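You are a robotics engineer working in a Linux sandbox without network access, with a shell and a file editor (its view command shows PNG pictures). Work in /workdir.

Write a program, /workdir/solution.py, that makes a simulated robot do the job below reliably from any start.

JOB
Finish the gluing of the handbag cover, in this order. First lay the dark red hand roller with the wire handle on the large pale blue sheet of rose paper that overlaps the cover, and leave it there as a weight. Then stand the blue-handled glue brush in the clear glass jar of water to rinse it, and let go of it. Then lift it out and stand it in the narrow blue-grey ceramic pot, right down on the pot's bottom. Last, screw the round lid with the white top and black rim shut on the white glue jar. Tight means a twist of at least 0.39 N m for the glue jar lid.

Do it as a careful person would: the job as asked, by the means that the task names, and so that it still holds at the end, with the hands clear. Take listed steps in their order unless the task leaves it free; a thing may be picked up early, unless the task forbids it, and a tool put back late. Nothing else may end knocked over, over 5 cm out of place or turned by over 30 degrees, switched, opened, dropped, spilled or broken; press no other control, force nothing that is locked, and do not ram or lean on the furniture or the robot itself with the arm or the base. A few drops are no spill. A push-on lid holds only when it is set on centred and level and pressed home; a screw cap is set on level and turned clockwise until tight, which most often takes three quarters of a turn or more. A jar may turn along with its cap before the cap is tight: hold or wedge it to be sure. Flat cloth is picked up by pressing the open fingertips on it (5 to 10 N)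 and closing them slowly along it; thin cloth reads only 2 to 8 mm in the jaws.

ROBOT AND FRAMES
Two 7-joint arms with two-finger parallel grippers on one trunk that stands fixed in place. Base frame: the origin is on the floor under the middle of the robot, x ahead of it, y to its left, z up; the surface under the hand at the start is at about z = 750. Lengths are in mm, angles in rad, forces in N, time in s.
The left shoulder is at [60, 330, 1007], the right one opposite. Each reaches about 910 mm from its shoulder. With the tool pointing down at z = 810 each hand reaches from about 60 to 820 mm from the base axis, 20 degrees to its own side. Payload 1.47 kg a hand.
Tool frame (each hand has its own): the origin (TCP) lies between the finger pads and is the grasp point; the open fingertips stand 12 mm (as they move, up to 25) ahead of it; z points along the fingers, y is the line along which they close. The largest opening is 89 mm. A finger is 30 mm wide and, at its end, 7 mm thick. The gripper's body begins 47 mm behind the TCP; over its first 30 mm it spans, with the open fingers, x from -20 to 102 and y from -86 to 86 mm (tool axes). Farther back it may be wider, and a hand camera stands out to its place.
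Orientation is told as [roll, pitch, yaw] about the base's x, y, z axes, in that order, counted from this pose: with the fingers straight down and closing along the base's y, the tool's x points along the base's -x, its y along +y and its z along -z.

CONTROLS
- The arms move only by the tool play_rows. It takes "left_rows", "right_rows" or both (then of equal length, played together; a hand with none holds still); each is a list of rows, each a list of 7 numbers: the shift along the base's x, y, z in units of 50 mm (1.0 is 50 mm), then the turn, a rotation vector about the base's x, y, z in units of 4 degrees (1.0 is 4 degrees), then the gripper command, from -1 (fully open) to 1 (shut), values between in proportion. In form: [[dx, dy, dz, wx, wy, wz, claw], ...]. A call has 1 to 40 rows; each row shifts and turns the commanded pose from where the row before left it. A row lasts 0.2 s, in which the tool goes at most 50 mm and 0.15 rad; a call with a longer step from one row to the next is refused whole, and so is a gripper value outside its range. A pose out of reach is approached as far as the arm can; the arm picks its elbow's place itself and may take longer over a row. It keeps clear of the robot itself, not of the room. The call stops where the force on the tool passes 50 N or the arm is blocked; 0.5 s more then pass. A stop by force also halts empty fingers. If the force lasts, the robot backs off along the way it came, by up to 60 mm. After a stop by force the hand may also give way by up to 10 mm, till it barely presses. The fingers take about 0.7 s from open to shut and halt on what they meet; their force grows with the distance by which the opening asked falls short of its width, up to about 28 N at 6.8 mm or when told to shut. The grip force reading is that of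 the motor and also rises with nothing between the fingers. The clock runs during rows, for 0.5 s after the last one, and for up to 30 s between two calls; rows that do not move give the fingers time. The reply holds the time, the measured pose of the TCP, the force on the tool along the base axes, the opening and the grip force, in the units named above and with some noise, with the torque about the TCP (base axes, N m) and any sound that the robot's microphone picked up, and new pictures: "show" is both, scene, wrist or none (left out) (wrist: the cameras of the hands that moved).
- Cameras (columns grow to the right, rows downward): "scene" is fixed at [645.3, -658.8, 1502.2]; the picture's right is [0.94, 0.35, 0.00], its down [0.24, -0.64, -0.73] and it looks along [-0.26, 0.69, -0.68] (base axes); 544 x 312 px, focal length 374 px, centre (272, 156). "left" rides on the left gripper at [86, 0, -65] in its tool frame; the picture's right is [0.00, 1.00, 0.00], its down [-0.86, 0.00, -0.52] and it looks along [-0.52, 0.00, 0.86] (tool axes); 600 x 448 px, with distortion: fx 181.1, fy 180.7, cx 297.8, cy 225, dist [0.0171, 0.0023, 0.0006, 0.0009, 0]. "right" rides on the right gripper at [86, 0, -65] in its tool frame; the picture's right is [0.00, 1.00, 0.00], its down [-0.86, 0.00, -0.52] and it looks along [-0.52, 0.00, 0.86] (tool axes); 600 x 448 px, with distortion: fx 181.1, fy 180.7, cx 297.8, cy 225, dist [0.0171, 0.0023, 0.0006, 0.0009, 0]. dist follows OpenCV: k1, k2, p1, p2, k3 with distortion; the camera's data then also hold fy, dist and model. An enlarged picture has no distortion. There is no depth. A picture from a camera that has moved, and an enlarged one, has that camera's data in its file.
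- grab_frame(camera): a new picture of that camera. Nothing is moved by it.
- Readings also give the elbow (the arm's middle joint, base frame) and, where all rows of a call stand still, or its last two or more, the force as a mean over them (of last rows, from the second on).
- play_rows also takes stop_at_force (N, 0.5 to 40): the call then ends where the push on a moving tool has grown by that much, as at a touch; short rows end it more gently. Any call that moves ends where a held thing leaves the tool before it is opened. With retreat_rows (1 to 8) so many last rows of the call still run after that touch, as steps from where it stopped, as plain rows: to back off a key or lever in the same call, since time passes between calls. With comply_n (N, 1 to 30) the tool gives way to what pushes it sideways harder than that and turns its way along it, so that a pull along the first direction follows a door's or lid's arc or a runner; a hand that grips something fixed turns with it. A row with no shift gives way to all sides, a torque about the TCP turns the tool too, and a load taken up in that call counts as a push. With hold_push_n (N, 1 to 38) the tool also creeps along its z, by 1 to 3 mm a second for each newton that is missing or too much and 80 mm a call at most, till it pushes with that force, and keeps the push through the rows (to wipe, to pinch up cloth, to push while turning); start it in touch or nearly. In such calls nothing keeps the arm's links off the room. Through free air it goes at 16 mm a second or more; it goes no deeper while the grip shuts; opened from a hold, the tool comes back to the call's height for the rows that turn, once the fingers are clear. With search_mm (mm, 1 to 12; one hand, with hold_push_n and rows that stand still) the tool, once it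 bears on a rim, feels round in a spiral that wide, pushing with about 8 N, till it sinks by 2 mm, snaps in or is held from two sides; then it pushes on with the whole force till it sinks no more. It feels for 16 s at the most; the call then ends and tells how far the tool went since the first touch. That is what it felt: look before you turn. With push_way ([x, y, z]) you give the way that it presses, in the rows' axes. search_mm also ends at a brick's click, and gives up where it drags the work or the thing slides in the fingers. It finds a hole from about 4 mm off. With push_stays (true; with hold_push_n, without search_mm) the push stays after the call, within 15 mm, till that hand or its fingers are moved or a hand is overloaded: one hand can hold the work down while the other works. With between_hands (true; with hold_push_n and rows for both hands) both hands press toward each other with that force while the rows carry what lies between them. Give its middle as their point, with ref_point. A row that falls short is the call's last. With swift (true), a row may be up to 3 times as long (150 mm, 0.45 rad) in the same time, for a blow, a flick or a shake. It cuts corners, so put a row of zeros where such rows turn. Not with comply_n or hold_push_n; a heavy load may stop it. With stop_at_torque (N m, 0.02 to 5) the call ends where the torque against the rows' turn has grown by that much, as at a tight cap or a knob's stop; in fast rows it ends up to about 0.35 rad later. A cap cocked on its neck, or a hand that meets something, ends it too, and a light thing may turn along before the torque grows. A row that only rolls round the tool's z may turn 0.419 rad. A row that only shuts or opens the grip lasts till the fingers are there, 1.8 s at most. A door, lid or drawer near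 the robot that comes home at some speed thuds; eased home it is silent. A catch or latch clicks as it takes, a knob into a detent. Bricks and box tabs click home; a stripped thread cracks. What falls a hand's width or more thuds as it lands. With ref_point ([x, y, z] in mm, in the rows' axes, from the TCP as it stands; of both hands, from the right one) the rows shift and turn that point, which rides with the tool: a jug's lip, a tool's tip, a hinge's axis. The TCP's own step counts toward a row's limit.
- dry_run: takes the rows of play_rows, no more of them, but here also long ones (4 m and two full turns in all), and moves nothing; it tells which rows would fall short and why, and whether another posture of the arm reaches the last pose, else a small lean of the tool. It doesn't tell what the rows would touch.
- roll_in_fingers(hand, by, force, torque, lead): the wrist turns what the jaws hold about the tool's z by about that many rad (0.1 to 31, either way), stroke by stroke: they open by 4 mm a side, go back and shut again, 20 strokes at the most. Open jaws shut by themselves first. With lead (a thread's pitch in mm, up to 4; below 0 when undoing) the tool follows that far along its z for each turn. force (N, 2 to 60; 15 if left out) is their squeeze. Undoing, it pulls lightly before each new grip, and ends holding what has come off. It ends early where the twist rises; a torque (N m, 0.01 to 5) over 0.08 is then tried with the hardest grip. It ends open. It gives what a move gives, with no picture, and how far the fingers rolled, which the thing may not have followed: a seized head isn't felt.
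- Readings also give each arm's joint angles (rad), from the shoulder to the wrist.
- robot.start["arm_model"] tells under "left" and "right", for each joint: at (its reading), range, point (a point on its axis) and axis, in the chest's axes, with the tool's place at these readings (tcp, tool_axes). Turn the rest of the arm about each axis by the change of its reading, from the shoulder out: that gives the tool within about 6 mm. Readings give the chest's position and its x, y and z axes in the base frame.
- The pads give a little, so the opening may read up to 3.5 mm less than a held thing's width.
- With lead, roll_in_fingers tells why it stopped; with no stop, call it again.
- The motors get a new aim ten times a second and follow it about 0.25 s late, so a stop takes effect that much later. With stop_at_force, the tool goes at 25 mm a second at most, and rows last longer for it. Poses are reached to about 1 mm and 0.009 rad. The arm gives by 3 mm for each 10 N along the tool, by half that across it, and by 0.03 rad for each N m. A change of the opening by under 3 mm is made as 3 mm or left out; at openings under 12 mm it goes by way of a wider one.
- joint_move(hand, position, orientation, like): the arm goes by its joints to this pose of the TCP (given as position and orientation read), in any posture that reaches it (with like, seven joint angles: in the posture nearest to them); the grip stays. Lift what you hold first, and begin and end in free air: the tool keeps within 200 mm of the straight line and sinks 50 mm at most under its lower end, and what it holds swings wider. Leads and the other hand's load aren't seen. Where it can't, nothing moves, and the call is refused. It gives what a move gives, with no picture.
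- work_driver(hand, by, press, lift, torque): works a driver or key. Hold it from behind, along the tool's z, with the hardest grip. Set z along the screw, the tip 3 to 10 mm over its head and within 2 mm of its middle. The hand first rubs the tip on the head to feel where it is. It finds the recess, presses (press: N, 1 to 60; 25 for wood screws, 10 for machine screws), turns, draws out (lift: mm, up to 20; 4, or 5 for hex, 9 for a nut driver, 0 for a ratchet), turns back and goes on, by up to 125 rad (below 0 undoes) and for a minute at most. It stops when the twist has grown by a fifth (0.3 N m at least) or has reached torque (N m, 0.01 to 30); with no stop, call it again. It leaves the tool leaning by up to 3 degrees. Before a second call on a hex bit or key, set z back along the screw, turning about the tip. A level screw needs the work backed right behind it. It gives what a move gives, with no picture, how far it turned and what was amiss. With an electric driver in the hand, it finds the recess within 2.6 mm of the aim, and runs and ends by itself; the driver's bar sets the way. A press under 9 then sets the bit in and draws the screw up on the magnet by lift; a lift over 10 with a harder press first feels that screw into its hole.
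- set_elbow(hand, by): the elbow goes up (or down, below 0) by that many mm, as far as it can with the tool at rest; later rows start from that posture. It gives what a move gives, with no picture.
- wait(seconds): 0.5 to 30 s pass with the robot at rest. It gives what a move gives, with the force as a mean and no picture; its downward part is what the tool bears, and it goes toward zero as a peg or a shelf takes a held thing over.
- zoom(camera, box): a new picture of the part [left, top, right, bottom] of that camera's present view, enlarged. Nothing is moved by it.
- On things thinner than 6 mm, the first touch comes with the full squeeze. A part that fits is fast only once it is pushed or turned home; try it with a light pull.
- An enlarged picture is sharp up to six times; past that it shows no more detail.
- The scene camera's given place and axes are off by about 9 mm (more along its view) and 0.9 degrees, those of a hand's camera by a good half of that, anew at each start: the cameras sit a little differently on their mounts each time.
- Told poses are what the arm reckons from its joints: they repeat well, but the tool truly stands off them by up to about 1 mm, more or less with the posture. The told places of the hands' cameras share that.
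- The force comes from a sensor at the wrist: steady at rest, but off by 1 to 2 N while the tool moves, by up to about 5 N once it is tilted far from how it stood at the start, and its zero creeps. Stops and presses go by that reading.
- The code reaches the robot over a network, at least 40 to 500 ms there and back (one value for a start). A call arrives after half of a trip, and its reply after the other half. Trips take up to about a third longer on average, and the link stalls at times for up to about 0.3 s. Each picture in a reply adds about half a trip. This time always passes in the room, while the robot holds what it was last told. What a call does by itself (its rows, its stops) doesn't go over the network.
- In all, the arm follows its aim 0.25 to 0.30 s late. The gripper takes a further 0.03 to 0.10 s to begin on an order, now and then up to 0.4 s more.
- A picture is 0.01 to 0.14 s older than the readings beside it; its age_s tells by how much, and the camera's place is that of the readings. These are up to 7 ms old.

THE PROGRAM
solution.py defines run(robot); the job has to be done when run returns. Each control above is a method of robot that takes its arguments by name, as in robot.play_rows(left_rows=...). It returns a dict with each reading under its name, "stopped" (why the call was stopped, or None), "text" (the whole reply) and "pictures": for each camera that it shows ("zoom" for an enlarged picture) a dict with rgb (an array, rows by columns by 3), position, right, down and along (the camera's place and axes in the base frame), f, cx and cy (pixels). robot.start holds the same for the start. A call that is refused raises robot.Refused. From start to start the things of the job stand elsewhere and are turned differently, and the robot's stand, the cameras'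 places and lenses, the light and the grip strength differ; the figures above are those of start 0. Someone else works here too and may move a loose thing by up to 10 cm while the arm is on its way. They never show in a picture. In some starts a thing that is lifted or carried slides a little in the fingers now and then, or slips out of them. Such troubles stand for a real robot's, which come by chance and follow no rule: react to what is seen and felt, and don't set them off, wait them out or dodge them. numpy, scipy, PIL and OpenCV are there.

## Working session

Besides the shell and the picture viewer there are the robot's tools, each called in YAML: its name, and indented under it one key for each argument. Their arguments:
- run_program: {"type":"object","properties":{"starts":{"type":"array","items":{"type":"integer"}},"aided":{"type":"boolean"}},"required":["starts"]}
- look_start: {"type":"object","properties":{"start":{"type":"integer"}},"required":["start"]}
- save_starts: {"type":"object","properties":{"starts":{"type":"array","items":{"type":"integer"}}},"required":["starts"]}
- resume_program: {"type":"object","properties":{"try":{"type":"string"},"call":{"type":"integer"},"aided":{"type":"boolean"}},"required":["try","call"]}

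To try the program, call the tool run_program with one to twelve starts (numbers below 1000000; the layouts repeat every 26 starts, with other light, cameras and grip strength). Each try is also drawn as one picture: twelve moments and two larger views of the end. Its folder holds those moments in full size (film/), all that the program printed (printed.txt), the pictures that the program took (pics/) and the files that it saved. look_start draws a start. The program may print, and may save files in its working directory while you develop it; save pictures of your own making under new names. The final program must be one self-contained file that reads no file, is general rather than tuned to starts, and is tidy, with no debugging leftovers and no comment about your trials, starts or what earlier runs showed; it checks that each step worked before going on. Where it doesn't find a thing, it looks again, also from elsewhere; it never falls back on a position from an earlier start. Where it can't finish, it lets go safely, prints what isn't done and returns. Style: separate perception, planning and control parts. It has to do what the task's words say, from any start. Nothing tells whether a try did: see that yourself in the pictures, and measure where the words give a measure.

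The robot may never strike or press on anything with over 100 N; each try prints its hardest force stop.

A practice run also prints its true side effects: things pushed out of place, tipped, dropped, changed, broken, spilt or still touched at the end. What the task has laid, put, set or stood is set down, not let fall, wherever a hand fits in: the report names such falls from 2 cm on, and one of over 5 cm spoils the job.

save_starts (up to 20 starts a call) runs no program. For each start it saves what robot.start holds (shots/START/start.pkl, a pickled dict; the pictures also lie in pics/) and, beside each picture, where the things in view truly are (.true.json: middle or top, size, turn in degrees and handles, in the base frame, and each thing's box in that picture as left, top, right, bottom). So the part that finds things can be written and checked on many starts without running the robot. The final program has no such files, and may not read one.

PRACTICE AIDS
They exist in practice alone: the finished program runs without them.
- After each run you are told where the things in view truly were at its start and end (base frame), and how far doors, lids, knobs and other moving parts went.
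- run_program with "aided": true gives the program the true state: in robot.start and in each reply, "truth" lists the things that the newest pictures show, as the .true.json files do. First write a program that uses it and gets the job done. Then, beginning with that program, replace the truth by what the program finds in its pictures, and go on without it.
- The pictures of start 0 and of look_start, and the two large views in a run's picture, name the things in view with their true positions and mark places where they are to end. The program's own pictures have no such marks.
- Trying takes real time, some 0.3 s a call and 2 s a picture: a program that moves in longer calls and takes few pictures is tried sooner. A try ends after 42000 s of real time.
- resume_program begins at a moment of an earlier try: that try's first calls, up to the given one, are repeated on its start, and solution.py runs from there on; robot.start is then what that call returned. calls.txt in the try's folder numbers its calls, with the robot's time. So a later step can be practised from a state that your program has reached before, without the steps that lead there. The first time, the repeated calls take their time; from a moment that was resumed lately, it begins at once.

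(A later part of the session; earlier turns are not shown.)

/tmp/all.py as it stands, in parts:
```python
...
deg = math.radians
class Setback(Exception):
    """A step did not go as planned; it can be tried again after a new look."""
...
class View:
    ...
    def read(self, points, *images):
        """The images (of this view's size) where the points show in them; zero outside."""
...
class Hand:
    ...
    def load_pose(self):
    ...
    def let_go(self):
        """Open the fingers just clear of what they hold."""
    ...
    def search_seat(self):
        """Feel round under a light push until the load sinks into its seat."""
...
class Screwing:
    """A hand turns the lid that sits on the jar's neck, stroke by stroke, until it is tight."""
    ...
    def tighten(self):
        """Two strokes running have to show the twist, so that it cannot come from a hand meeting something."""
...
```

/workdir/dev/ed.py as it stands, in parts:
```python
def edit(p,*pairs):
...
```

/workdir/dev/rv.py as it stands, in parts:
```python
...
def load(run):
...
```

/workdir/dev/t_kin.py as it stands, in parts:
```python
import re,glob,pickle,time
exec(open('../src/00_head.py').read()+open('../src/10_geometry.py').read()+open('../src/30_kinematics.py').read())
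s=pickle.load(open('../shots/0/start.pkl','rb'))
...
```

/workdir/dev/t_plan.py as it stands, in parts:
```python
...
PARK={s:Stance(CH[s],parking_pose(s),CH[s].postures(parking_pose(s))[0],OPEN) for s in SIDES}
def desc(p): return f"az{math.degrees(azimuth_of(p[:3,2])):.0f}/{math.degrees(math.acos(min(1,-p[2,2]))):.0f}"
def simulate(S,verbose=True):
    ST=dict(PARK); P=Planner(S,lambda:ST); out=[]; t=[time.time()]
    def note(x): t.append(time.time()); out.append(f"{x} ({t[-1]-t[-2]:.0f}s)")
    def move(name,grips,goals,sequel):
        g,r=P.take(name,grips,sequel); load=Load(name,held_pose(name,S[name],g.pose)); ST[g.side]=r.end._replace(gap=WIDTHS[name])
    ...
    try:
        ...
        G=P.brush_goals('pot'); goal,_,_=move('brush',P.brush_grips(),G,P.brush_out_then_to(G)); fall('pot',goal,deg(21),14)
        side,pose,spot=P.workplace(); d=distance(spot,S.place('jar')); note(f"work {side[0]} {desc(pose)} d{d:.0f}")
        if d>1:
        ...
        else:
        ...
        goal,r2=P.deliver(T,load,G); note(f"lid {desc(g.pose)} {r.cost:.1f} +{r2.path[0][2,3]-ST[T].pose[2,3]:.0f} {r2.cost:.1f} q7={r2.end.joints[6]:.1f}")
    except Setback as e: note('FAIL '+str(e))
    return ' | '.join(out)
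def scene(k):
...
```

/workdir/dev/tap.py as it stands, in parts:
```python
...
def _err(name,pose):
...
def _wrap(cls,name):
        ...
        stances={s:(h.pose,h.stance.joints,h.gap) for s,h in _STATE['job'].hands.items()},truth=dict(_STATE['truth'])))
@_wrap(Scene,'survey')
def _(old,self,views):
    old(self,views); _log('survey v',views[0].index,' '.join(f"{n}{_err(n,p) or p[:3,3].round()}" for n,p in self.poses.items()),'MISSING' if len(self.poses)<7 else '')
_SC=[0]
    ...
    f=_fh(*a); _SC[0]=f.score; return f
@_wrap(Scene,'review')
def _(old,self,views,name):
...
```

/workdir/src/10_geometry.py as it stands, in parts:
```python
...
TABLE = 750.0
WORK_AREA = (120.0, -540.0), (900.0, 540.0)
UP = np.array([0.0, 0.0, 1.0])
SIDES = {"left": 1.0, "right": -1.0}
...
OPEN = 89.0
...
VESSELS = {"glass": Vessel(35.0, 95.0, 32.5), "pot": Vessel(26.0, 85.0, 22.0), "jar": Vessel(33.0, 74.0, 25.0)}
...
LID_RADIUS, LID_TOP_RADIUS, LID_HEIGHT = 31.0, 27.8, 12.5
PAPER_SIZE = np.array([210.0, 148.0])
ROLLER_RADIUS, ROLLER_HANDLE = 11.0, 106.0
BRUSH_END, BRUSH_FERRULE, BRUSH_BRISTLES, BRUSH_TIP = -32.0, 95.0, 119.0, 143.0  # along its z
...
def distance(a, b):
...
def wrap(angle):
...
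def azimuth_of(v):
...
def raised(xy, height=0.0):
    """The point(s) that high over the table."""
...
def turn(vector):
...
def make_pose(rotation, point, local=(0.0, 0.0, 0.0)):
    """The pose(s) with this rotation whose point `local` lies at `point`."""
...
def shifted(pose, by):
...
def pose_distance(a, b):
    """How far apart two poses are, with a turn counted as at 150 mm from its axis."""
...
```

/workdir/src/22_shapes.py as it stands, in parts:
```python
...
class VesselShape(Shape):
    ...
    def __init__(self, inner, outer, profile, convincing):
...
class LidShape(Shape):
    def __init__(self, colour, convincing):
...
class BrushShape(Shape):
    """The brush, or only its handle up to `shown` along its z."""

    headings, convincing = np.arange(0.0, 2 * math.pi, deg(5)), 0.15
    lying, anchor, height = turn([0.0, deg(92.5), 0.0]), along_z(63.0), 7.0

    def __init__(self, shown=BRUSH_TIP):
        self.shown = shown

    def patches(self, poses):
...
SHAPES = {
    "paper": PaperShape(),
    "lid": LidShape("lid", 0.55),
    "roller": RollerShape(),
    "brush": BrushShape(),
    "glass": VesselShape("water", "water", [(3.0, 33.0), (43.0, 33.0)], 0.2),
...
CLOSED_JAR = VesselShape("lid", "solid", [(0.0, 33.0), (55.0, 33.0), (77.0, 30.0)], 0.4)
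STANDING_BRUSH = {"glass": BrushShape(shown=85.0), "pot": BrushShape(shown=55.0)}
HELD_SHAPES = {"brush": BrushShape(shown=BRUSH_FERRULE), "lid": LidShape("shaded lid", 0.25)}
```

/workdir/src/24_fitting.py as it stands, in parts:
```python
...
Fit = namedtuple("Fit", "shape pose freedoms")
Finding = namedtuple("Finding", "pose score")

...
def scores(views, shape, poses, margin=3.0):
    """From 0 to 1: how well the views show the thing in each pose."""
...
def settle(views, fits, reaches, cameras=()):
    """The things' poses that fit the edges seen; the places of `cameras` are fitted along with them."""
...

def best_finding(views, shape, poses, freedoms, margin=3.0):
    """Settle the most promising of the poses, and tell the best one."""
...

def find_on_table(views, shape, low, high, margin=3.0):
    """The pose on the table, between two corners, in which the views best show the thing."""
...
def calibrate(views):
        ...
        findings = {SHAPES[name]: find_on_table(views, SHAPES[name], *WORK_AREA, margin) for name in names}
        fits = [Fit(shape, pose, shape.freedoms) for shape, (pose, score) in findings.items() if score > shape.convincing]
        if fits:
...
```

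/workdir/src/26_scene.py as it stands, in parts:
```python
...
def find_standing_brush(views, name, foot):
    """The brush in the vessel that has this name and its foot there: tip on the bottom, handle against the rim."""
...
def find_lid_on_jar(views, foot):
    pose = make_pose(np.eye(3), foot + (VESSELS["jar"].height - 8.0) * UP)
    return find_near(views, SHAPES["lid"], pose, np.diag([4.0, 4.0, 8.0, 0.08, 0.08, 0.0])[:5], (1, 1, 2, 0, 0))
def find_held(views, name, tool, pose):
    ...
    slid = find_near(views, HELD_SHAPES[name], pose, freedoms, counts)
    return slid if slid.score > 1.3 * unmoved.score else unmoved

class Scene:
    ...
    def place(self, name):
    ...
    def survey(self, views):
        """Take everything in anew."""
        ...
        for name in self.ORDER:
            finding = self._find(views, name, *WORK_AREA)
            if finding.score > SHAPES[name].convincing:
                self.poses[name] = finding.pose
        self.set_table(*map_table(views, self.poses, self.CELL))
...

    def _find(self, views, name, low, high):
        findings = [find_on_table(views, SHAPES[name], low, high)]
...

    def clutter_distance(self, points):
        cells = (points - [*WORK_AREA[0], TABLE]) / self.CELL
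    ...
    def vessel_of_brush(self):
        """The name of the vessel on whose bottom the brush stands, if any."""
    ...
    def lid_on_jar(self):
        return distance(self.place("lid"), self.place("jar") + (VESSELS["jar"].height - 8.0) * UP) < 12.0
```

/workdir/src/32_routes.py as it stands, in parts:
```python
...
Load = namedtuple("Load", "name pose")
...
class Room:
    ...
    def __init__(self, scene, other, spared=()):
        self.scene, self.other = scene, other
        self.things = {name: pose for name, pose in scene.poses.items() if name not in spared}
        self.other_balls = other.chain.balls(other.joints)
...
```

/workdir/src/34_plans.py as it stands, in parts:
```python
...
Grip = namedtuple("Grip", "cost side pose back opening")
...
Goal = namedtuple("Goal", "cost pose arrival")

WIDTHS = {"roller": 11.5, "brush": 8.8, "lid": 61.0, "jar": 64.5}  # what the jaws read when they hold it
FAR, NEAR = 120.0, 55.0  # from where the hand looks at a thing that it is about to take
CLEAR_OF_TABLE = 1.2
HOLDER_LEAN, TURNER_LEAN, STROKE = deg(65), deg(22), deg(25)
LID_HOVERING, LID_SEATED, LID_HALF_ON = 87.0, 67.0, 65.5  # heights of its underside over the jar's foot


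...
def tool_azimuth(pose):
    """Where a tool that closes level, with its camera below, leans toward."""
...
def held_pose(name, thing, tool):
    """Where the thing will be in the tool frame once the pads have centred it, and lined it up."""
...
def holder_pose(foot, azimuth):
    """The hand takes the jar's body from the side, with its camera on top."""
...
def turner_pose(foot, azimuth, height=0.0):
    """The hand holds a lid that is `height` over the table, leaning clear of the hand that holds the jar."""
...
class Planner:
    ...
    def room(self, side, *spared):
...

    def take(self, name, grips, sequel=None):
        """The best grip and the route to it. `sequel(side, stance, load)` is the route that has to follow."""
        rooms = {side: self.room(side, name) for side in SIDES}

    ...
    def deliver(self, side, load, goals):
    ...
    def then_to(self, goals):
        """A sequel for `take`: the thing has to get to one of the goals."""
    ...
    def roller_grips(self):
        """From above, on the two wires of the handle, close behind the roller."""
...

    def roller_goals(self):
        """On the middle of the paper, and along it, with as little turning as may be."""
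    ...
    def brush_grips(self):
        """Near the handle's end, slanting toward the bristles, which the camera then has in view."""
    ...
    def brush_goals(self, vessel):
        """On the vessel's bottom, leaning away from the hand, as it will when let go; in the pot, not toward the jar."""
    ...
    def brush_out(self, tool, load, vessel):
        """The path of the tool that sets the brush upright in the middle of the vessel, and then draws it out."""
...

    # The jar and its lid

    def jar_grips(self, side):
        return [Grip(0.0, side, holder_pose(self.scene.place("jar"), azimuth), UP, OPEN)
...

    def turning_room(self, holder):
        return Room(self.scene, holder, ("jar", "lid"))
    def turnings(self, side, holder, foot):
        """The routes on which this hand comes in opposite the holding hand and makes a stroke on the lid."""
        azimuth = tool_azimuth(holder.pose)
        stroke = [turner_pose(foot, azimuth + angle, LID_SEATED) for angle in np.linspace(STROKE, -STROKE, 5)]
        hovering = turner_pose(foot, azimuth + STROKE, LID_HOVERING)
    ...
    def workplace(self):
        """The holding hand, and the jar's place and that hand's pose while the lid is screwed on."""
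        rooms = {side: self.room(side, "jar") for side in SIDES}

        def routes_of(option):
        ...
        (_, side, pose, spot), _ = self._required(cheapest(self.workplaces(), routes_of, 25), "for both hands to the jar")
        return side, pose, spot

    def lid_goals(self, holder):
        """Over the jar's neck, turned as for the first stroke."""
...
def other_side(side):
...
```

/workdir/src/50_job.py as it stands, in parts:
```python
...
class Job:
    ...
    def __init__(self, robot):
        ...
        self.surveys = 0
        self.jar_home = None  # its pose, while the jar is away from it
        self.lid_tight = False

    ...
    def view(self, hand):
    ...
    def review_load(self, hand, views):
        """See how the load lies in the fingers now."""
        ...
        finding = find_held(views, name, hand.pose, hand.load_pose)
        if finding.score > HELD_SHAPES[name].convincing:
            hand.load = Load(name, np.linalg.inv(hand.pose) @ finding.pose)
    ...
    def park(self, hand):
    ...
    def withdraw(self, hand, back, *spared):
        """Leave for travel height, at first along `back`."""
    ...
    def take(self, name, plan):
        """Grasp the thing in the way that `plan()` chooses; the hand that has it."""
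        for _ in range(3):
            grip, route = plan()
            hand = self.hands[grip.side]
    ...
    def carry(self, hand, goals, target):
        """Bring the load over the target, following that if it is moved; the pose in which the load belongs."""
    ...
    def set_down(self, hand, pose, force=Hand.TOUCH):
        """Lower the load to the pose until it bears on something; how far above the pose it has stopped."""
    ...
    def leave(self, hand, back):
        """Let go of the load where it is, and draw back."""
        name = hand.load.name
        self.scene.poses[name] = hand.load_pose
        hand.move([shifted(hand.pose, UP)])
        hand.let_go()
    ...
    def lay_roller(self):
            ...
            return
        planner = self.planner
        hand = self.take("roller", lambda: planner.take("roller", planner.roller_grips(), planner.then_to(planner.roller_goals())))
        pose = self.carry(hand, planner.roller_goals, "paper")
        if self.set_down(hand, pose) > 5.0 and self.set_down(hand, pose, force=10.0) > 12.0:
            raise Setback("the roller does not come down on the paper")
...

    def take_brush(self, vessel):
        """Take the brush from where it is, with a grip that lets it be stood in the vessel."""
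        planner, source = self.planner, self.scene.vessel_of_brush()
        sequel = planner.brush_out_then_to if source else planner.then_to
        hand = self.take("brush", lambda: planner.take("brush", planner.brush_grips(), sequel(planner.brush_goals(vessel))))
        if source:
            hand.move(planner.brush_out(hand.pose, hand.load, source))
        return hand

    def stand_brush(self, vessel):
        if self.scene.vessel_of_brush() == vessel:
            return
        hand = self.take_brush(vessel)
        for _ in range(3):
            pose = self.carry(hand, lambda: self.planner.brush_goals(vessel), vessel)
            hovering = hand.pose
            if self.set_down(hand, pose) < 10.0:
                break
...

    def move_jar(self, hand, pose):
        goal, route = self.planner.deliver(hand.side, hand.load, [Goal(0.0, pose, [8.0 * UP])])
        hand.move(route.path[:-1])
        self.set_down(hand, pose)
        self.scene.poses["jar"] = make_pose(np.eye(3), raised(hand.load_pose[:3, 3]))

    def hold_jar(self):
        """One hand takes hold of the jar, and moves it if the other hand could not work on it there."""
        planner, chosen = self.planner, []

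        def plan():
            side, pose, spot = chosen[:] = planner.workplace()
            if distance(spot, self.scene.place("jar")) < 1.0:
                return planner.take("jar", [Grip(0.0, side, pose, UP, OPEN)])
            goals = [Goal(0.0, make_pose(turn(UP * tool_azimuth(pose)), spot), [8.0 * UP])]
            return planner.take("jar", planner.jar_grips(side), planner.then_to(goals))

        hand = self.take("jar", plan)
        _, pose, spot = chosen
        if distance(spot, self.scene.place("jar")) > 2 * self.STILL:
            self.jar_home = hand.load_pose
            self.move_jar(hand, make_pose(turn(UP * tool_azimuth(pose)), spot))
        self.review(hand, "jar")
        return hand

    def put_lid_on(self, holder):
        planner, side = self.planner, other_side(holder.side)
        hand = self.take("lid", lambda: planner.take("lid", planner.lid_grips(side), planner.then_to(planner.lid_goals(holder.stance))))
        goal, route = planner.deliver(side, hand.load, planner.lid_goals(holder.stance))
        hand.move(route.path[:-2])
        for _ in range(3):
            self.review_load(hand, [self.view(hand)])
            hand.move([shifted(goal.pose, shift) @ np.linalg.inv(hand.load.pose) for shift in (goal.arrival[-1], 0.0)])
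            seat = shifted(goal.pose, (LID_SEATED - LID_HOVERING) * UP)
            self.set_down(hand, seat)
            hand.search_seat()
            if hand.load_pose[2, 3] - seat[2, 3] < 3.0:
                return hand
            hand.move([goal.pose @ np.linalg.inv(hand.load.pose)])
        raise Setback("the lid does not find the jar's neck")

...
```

View /workdir/v/rv.png

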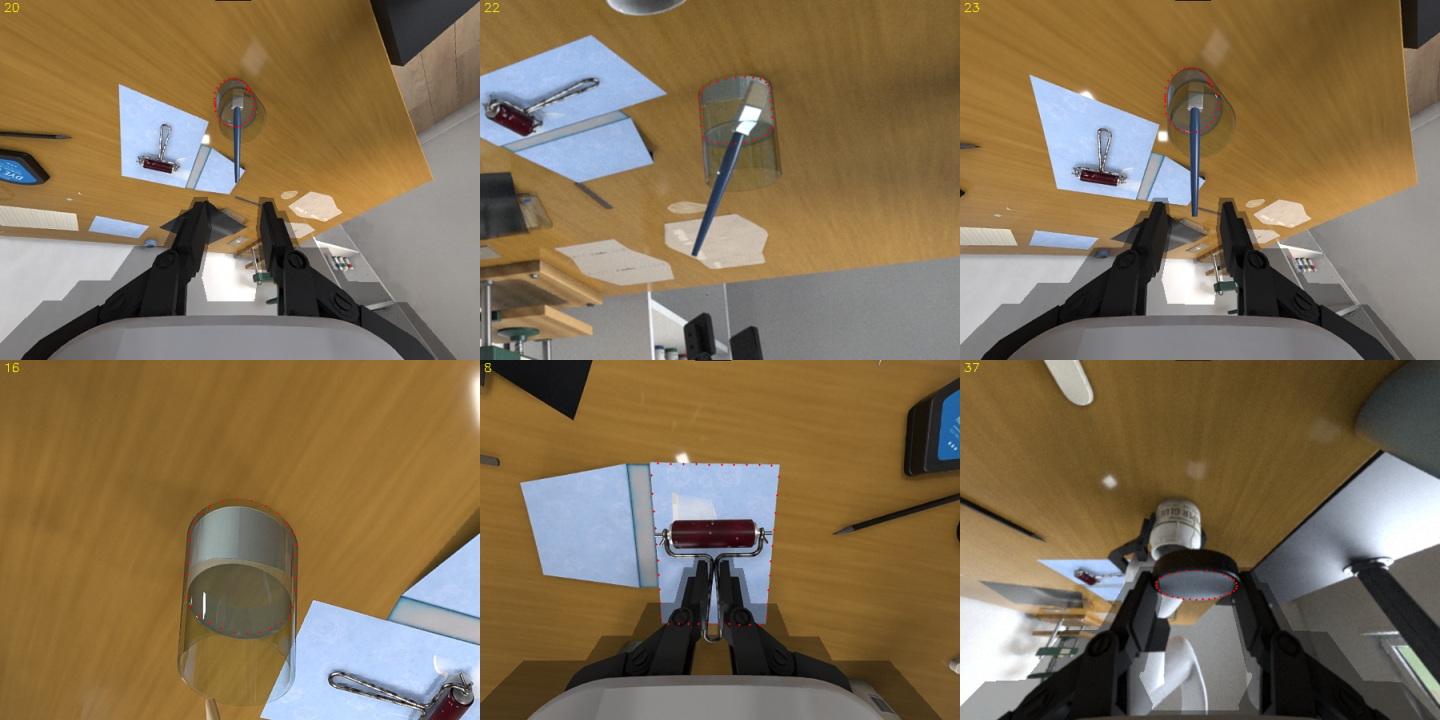

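```bash
cd /workdir/dev && python - <<'EOF'
from ed import edit
edit('src/22_shapes.py',
('''    headings, convincing = np.arange(0.0, 2 * math.pi, deg(5)), 0.15
    lying''','''    headings = np.arange(0.0, 2 * math.pi, deg(5))
    lying'''),
('''    def __init__(self, shown=BRUSH_TIP):
        self.shown = shown
''','''    def __init__(self, shown, convincing):
        self.shown, self.convincing = shown, convincing
'''),
('"brush": BrushShape(),','"brush": BrushShape(BRUSH_TIP, 0.15),'),
('{"glass": BrushShape(shown=85.0), "pot": BrushShape(shown=55.0)}','{"glass": BrushShape(85.0, 0.1), "pot": BrushShape(55.0, 0.1)}'),
('BrushShape(shown=BRUSH_FERRULE)','BrushShape(BRUSH_FERRULE, 0.15)'))
edit('src/24_fitting.py',
('Finding = namedtuple("Finding", "pose score")','''# The merit of a finding is its score, counted in the least score that is convincing.
Finding = namedtuple("Finding", "pose merit")'''),
(('def best_finding','def find_on_table'),'''def best_of(findings):
    return max(findings, key=lambda finding: finding.merit)


def best_finding(views, shape, poses, freedoms, margin=3.0):
    """Settle the most promising of the poses, and tell the best one."""
    rough = scores(views, shape, poses, max(margin, 6.0)) / shape.convincing
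    findings = []
    while len(findings) < 4 and rough.max() > (0.6 * best_of(findings).merit if findings else 0.0):
        start = poses[rough.argmax()]
        rough[np.linalg.norm((poses - start)[:, :3] * [80.0, 80.0, 80.0, 1.0], axis=(1, 2)) < 20.0] = 0.0
        pose, = settle(views, [Fit(shape, start, freedoms)], (margin + 6.0, margin + 3.0, margin))
        findings.append(Finding(pose, scores(views, shape, pose[None], margin)[0] / shape.convincing))
    return best_of(findings)


'''),
('for shape, (pose, score) in findings.items() if score > shape.convincing]','for shape, (pose, merit) in findings.items() if merit > 1.0]'))
edit('src/26_scene.py',
('slid if slid.score > 1.3 * unmoved.score else unmoved','slid if slid.merit > 1.3 * unmoved.merit else unmoved'),
('''            finding = self._find(views, name, *WORK_AREA)
            if finding.score > SHAPES[name].convincing:
''','''            finding = self._search(views, name)
            if finding.merit > 1.0:
'''),
(('    def _find(self','    def clutter_distance'),'''    def _search(self, views, name):
        findings = [find_on_table(views, SHAPES[name], *WORK_AREA)]
        if name == "brush":
            findings += [find_standing_brush(views, vessel, self.place(vessel)) for vessel in STANDING_BRUSH if vessel in self.poses]
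        if name == "jar":
            findings.append(find_on_table(views, CLOSED_JAR, *WORK_AREA))
        if name == "lid" and "jar" in self.poses:
            findings.append(find_lid_on_jar(views, self.place("jar")))
        return best_of(findings)

    def _trace(self, views, name):
        """The thing where it was, or else around there."""
        vessel = self.vessel_of_brush()
        if name == "brush" and vessel:
            self.review(views, vessel)
            return find_standing_brush(views, vessel, self.place(vessel))
        if name == "lid" and self.lid_on_jar():
            return find_lid_on_jar(views, self.place("jar"))
        shape = CLOSED_JAR if name == "jar" and self.lid_on_jar() else SHAPES[name]
        finding = best_finding(views, shape, self[name][None], shape.freedoms)
        if finding.merit < 1.5:
            around = find_on_table(views, shape, self.place(name)[:2] - 140.0, self.place(name)[:2] + 140.0)
            if around.merit > max(1.0, 1.3 * finding.merit):
                return around
        return finding

    def review(self, views, name):
        """Look for a thing that was seen before. How far it has moved; None if it is not seen."""
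        before, finding = self.place(name), self._trace(views, name)
        if finding.merit < 0.6:
            return None
        self.put(name, finding.pose)
        return distance(self.place(name), before)

    def put(self, name, pose):
        """Note the thing's new pose; what stands in it or lies on it has gone along."""
        rider = "brush" if name == self.vessel_of_brush() else "lid" if name == "jar" and self.lid_on_jar() else None
        if rider:
            self.poses[rider] = shifted(self[rider], pose[:3, 3] - self.place(name))
        self.poses[name] = pose

'''),
('''        return distance(self.place("lid"), self.place("jar") + (VESSELS["jar"].height - 8.0) * UP) < 12.0''',
'''        return ("lid" in self.poses and "jar" in self.poses
                and distance(self.place("lid"), self.place("jar") + LID_SEATED * UP) < 15.0)'''),
('foot + (VESSELS["jar"].height - 8.0) * UP)','foot + LID_SEATED * UP)'))
edit('src/10_geometry.py',('PAPER_SIZE =',"LID_HOVERING, LID_SEATED, LID_HALF_ON = 87.0, 67.0, 65.5  # heights of its underside over the jar's foot\nPAPER_SIZE ="))
edit('src/34_plans.py',("LID_HOVERING, LID_SEATED, LID_HALF_ON = 87.0, 67.0, 65.5  # heights of its underside over the jar's foot\n",""),
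('"jar": 64.5}','"jar": 65.5}'),
(('    def jar_grips','    def turning_room'),'''    def jar_goals(self, pose):
        return [Goal(0.0, pose, [8.0 * UP])]

    def take_jar(self, workplace):
        """The grip on the jar and the route to it; with that grip, the jar can be brought to the workplace."""
        foot = self.scene.place("jar")
        if distance(workplace.pose[:3, 3], foot) < 1.0:
            azimuths, sequel = [azimuth_of(workplace.pose[:3, 0])], None
        else:
            azimuths, sequel = np.arange(0.0, 2 * math.pi, deg(15)), self.then_to(self.jar_goals(workplace.pose))
        return self.take("jar", [Grip(0.0, workplace.side, holder_pose(foot, azimuth + math.pi), UP, OPEN) for azimuth in azimuths], sequel)

    def take_lid(self, holder):
        """The grip on the lid and the route to it, for the hand that does not hold the jar."""
        side, lid = other_side(holder), self.scene.place("lid")
        if self.scene.lid_on_jar():
            pose = turner_pose(lid, tool_azimuth(self.stances()[holder].pose) + STROKE, lid[2] - TABLE)
            return self.take("lid", [Grip(0.0, side, pose, -pose[:3, 2], OPEN)], spared=["jar"])
        grips = [Grip(0.0, side, turner_pose(lid, azimuth), UP, 78.0) for azimuth in np.arange(0.0, 2 * math.pi, deg(12))]
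        return self.take("lid", grips, self.then_to(self.lid_goals(holder)))

'''),
('''    def take(self, name, grips, sequel=None):''','''    def take(self, name, grips, sequel=None, spared=()):'''),
('rooms = {side: self.room(side, name) for side in SIDES}','rooms = {side: self.room(side, name, *spared) for side in SIDES}'),
('''        """The holding hand, and the jar's place and that hand's pose while the lid is screwed on."""
        rooms = {side: self.room(side, "jar") for side in SIDES}
''','''        """Which hand is to hold the jar, and where, while the lid is screwed on."""
        rooms = {side: self.room(side, "jar") for side in SIDES}
'''),
('        return side, pose, spot\n','        return Workplace(side, make_pose(turn(UP * tool_azimuth(pose)), spot))\n'),
('''        azimuth = tool_azimuth(holder.pose)
        pose = make_pose(turn(UP * (azimuth + STROKE))''','''        azimuth = tool_azimuth(self.stances()[holder].pose)
        pose = make_pose(turn(UP * (azimuth + STROKE))'''),
('\nWIDTHS =','# The hand that holds the jar, and the pose of the jar, whose x then points to that hand.\nWorkplace = namedtuple("Workplace", "side pose")\n\nWIDTHS ='),
('''    def roller_goals(self):''','''    def take_roller(self):
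        return self.take("roller", self.roller_grips(), self.then_to(self.roller_goals()))

    def roller_goals(self):'''),
('''    # The jar and its lid
''','''    def take_brush(self, vessel):
        """The grip on the brush and the route to it; with that grip, the brush can be stood in the vessel."""
        sequel = self.brush_out_then_to if self.scene.vessel_of_brush() else self.then_to
        return self.take("brush", self.brush_grips(), sequel(self.brush_goals(vessel)))

    # The jar and its lid
'''))
edit('src/50_job.py',
('''        self.jar_home = None  # its pose, while the jar is away from it
''','''        self.jar_home = None  # where the jar was first taken
'''),
('        if finding.score > HELD_SHAPES[name].convincing:','        if finding.merit > 1.0:'),
('        self.scene.poses[name] = hand.load_pose\n','        self.scene.put(name, hand.load_pose)\n'),
('''        planner = self.planner
        hand = self.take("roller", lambda: planner.take("roller", planner.roller_grips(), planner.then_to(planner.roller_goals())))
        pose = self.carry(hand, planner.roller_goals, "paper")
''','''        hand = self.take("roller", self.planner.take_roller)
        pose = self.carry(hand, self.planner.roller_goals, "paper")
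'''),
(('    def take_brush','        for _ in range(3):\n            pose = self.carry'),'''    def stand_brush(self, vessel):
        source = self.scene.vessel_of_brush()
        if source == vessel:
            return
        hand = self.take("brush", lambda: self.planner.take_brush(vessel))
        if source:
            hand.move(self.planner.brush_out(hand.pose, hand.load, source))
'''),
(('    def move_jar','def run'),'''    def move_jar(self, hand, pose):
        if pose_distance(hand.load_pose, pose) > 2 * self.STILL:
            _, route = self.planner.deliver(hand.side, hand.load, self.planner.jar_goals(pose))
            hand.move(route.path[:-1])
            self.set_down(hand, pose)
            self.scene.put("jar", make_pose(np.eye(3), raised(hand.load_pose[:3, 3])))

    def hold_jar(self):
        """One hand takes hold of the jar, and moves it if the other could not work on it there; also its former pose."""
        workplaces = []

        def plan():
            workplaces.append(self.planner.workplace())
            return self.planner.take_jar(workplaces[-1])

        hand = self.take("jar", plan)
        if self.jar_home is None:
            self.jar_home = self.scene.place("jar")
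        home = make_pose(hand.load_pose[:3, :3], self.jar_home)
        self.move_jar(hand, workplaces[-1].pose)
        self.review(hand, "jar")
        return hand, home

    def seat_lid(self, holder):
        """The other hand sets the lid level on the jar's neck; that hand."""
        goal, = self.planner.lid_goals(holder.side)
        seat = shifted(goal.pose, (LID_SEATED - LID_HOVERING) * UP)
        hand = self.take("lid", lambda: self.planner.take_lid(holder.side))
        for attempt in range(3):
            if attempt or not self.scene.lid_on_jar():
                hand.move([goal.pose @ np.linalg.inv(hand.load.pose)] if attempt
                          else self.planner.deliver(hand.side, hand.load, [goal])[1].path)
                self.review_load(hand, [self.view(hand), self.view(holder)])
            self.set_down(hand, seat)
            hand.search_seat()
            if hand.load_pose[2, 3] - seat[2, 3] < 3.5:
                return hand
        raise Setback("the lid does not find the jar's neck")

    def close_jar(self):
        if self.lid_tight:
            return
        holder, home = self.hold_jar()
        turner = self.seat_lid(holder)
        lid = turner.load_pose
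        Screwing(turner, lid, turner_pose(lid[:3, 3], tool_azimuth(holder.pose) + STROKE, LID_HALF_ON)).tighten()
        self.lid_tight = True
        self.scene.put("lid", lid)
        turner.let_go()
        self.withdraw(turner, -turner.pose[:3, 2], "jar", "lid")
        self.park(turner)
        self.move_jar(holder, home)
        self.leave(holder, UP)
        self.park(holder)

    def check_all(self):
        self.survey()
        self.lay_roller()
        self.stand_brush("pot")
        if not self.scene.lid_on_jar():
            raise Setback("the lid is not to be seen on the jar")


'''))
edit('src/32_routes.py',("        self.things = {name: pose for name, pose in scene.poses.items() if name not in spared}",
"""        spared = {*spared, "lid"} if "jar" in spared and scene.lid_on_jar() else spared
        self.things = {name: pose for name, pose in scene.poses.items() if name not in spared}"""))
s=open('tap.py').read().replace('f.score','f.merit').replace('sc{_SC','m{_SC')
s=s.replace("@_wrap(Scene,'review')","@_wrap(Scene,'_trace')\ndef _(old,*a):\n    f=old(*a); _SC[0]=f.merit; return f\n@_wrap(Scene,'review')")
s=s.replace("@_wrap(Scene,'survey')\ndef _(old,self,views):\n    old(self,views);","_M={}\n@_wrap(Scene,'_search')\ndef _(old,self,views,name):\n    f=old(self,views,name); _M[name]=f.merit; return f\n@_wrap(Scene,'survey')\ndef _(old,self,views):\n    old(self,views);").replace('''f"{n}{_err(n,p) or''','''f"{n} {_M[n]:.1f}{_err(n,p) or''')
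open('tap.py','w').write(s)
s=open('t_plan.py').read()
a=s.index("        side,pose,spot=P.workplace()"); b=s.index("    except Setback")
s=s[:a]+'''        W=P.workplace(); side=W.side; d=distance(W.pose[:3,3],S.place('jar')); note(f"work {side[0]} az{math.degrees(wrap(azimuth_of(W.pose[:3,0])+math.pi)):.0f} d{d:.0f}")
        g,r=P.take_jar(W); load=Load('jar',held_pose('jar',S['jar'],g.pose)); ST[side]=r.end._replace(gap=65.5); home=g.pose@load.pose
        if d>1:
            goal,r2=P.deliver(side,load,P.jar_goals(W.pose)); ST[side]=r2.end; S.put('jar',W.pose); note(f"jar {desc(g.pose)} {r.cost:.1f}")
        T=other_side(side); G=P.lid_goals(side)
        g,r=P.take_lid(side); lid=Load('lid',held_pose('lid',S['lid'],g.pose)); ST[T]=r.end._replace(gap=61)
        goal,r2=P.deliver(T,lid,G); note(f"lid {desc(g.pose)} {r.cost:.1f} +{r2.path[0][2,3]-ST[T].pose[2,3]:.0f} {r2.cost:.1f} q7={r2.end.joints[6]:.1f}")
        S.put('lid',shifted(S['jar'],LID_SEATED*UP)); ST[T]=PARK[T]; P.take_lid(side)
        if d>1: P.deliver(side,load,P.jar_goals(home))
'''+s[b:]
open('t_plan.py','w').write(s)
EOF
sed -i 's/\.score/.merit/g' t_*.py; ./build.sh; export OMP_NUM_THREADS=1 OPENBLAS_NUM_THREADS=1; (python t_plan.py 0 3 > /tmp/a.txt 2>&1 &  python t_plan.py 11 12 > /tmp/b.txt 2>&1; wait); cat /tmp/a.txt /tmp/b.txt | sed 's/.*| work/work/'; python t_c3.py 2>&1 | tail -4 | cut -c1-300
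```

```text
1940 lines
work l az-90 d0 (2s) | lid az72/22 2.3 +55 1.7 q7=1.2 (1s)
work l az-90 d45 (3s) | jar az-135/65 2.5 (1s) | lid az12/22 3.0 +55 2.0 q7=1.2 (2s)
work l az-45 d45 (2s) | jar az-90/65 2.0 (1s) | lid az72/22 2.8 +95 2.2 q7=0.5 (2s)
work l az-60 d90 (3s) | jar az-90/65 4.1 (0s) | lid az72/22 3.3 +140 2.3 q7=0.6 (3s)
{'jar': array([390., -71., 750.]), 'lid': array([390., -71., 812.])} True
{'jar': array([390., -70., 750.]), 'lid': array([389., -71., 812.])} True
{'jar': array([390., -70., 750.]), 'lid': array([389., -70., 812.])} True
0 2.19 [-0.4  0.1 -0.6] 0.37 | 1 2.2 [-1.3 -1.2  0. ] 0.41 | 2 2.17 [-0.7 -2.8  0.2] 0.34 | 3 1.93 [-0.7  1.3 -0.4] 0.35 | 4 1.93 [-1.3  0.  -0.5] 0.41 | 5 2.31 [-0.8 -0.2  0. ] 0.46 | 6 2.07 [-2.3  0.5 -0.1] 0.45 | 7 2.05 [-0.3 -1.5 -0.6] 0.4 | 8 2.05 [-1.2  0.1 -0.6] 0.42 | 9 2.25 [ 0.6 -0.7 -0.1]
```

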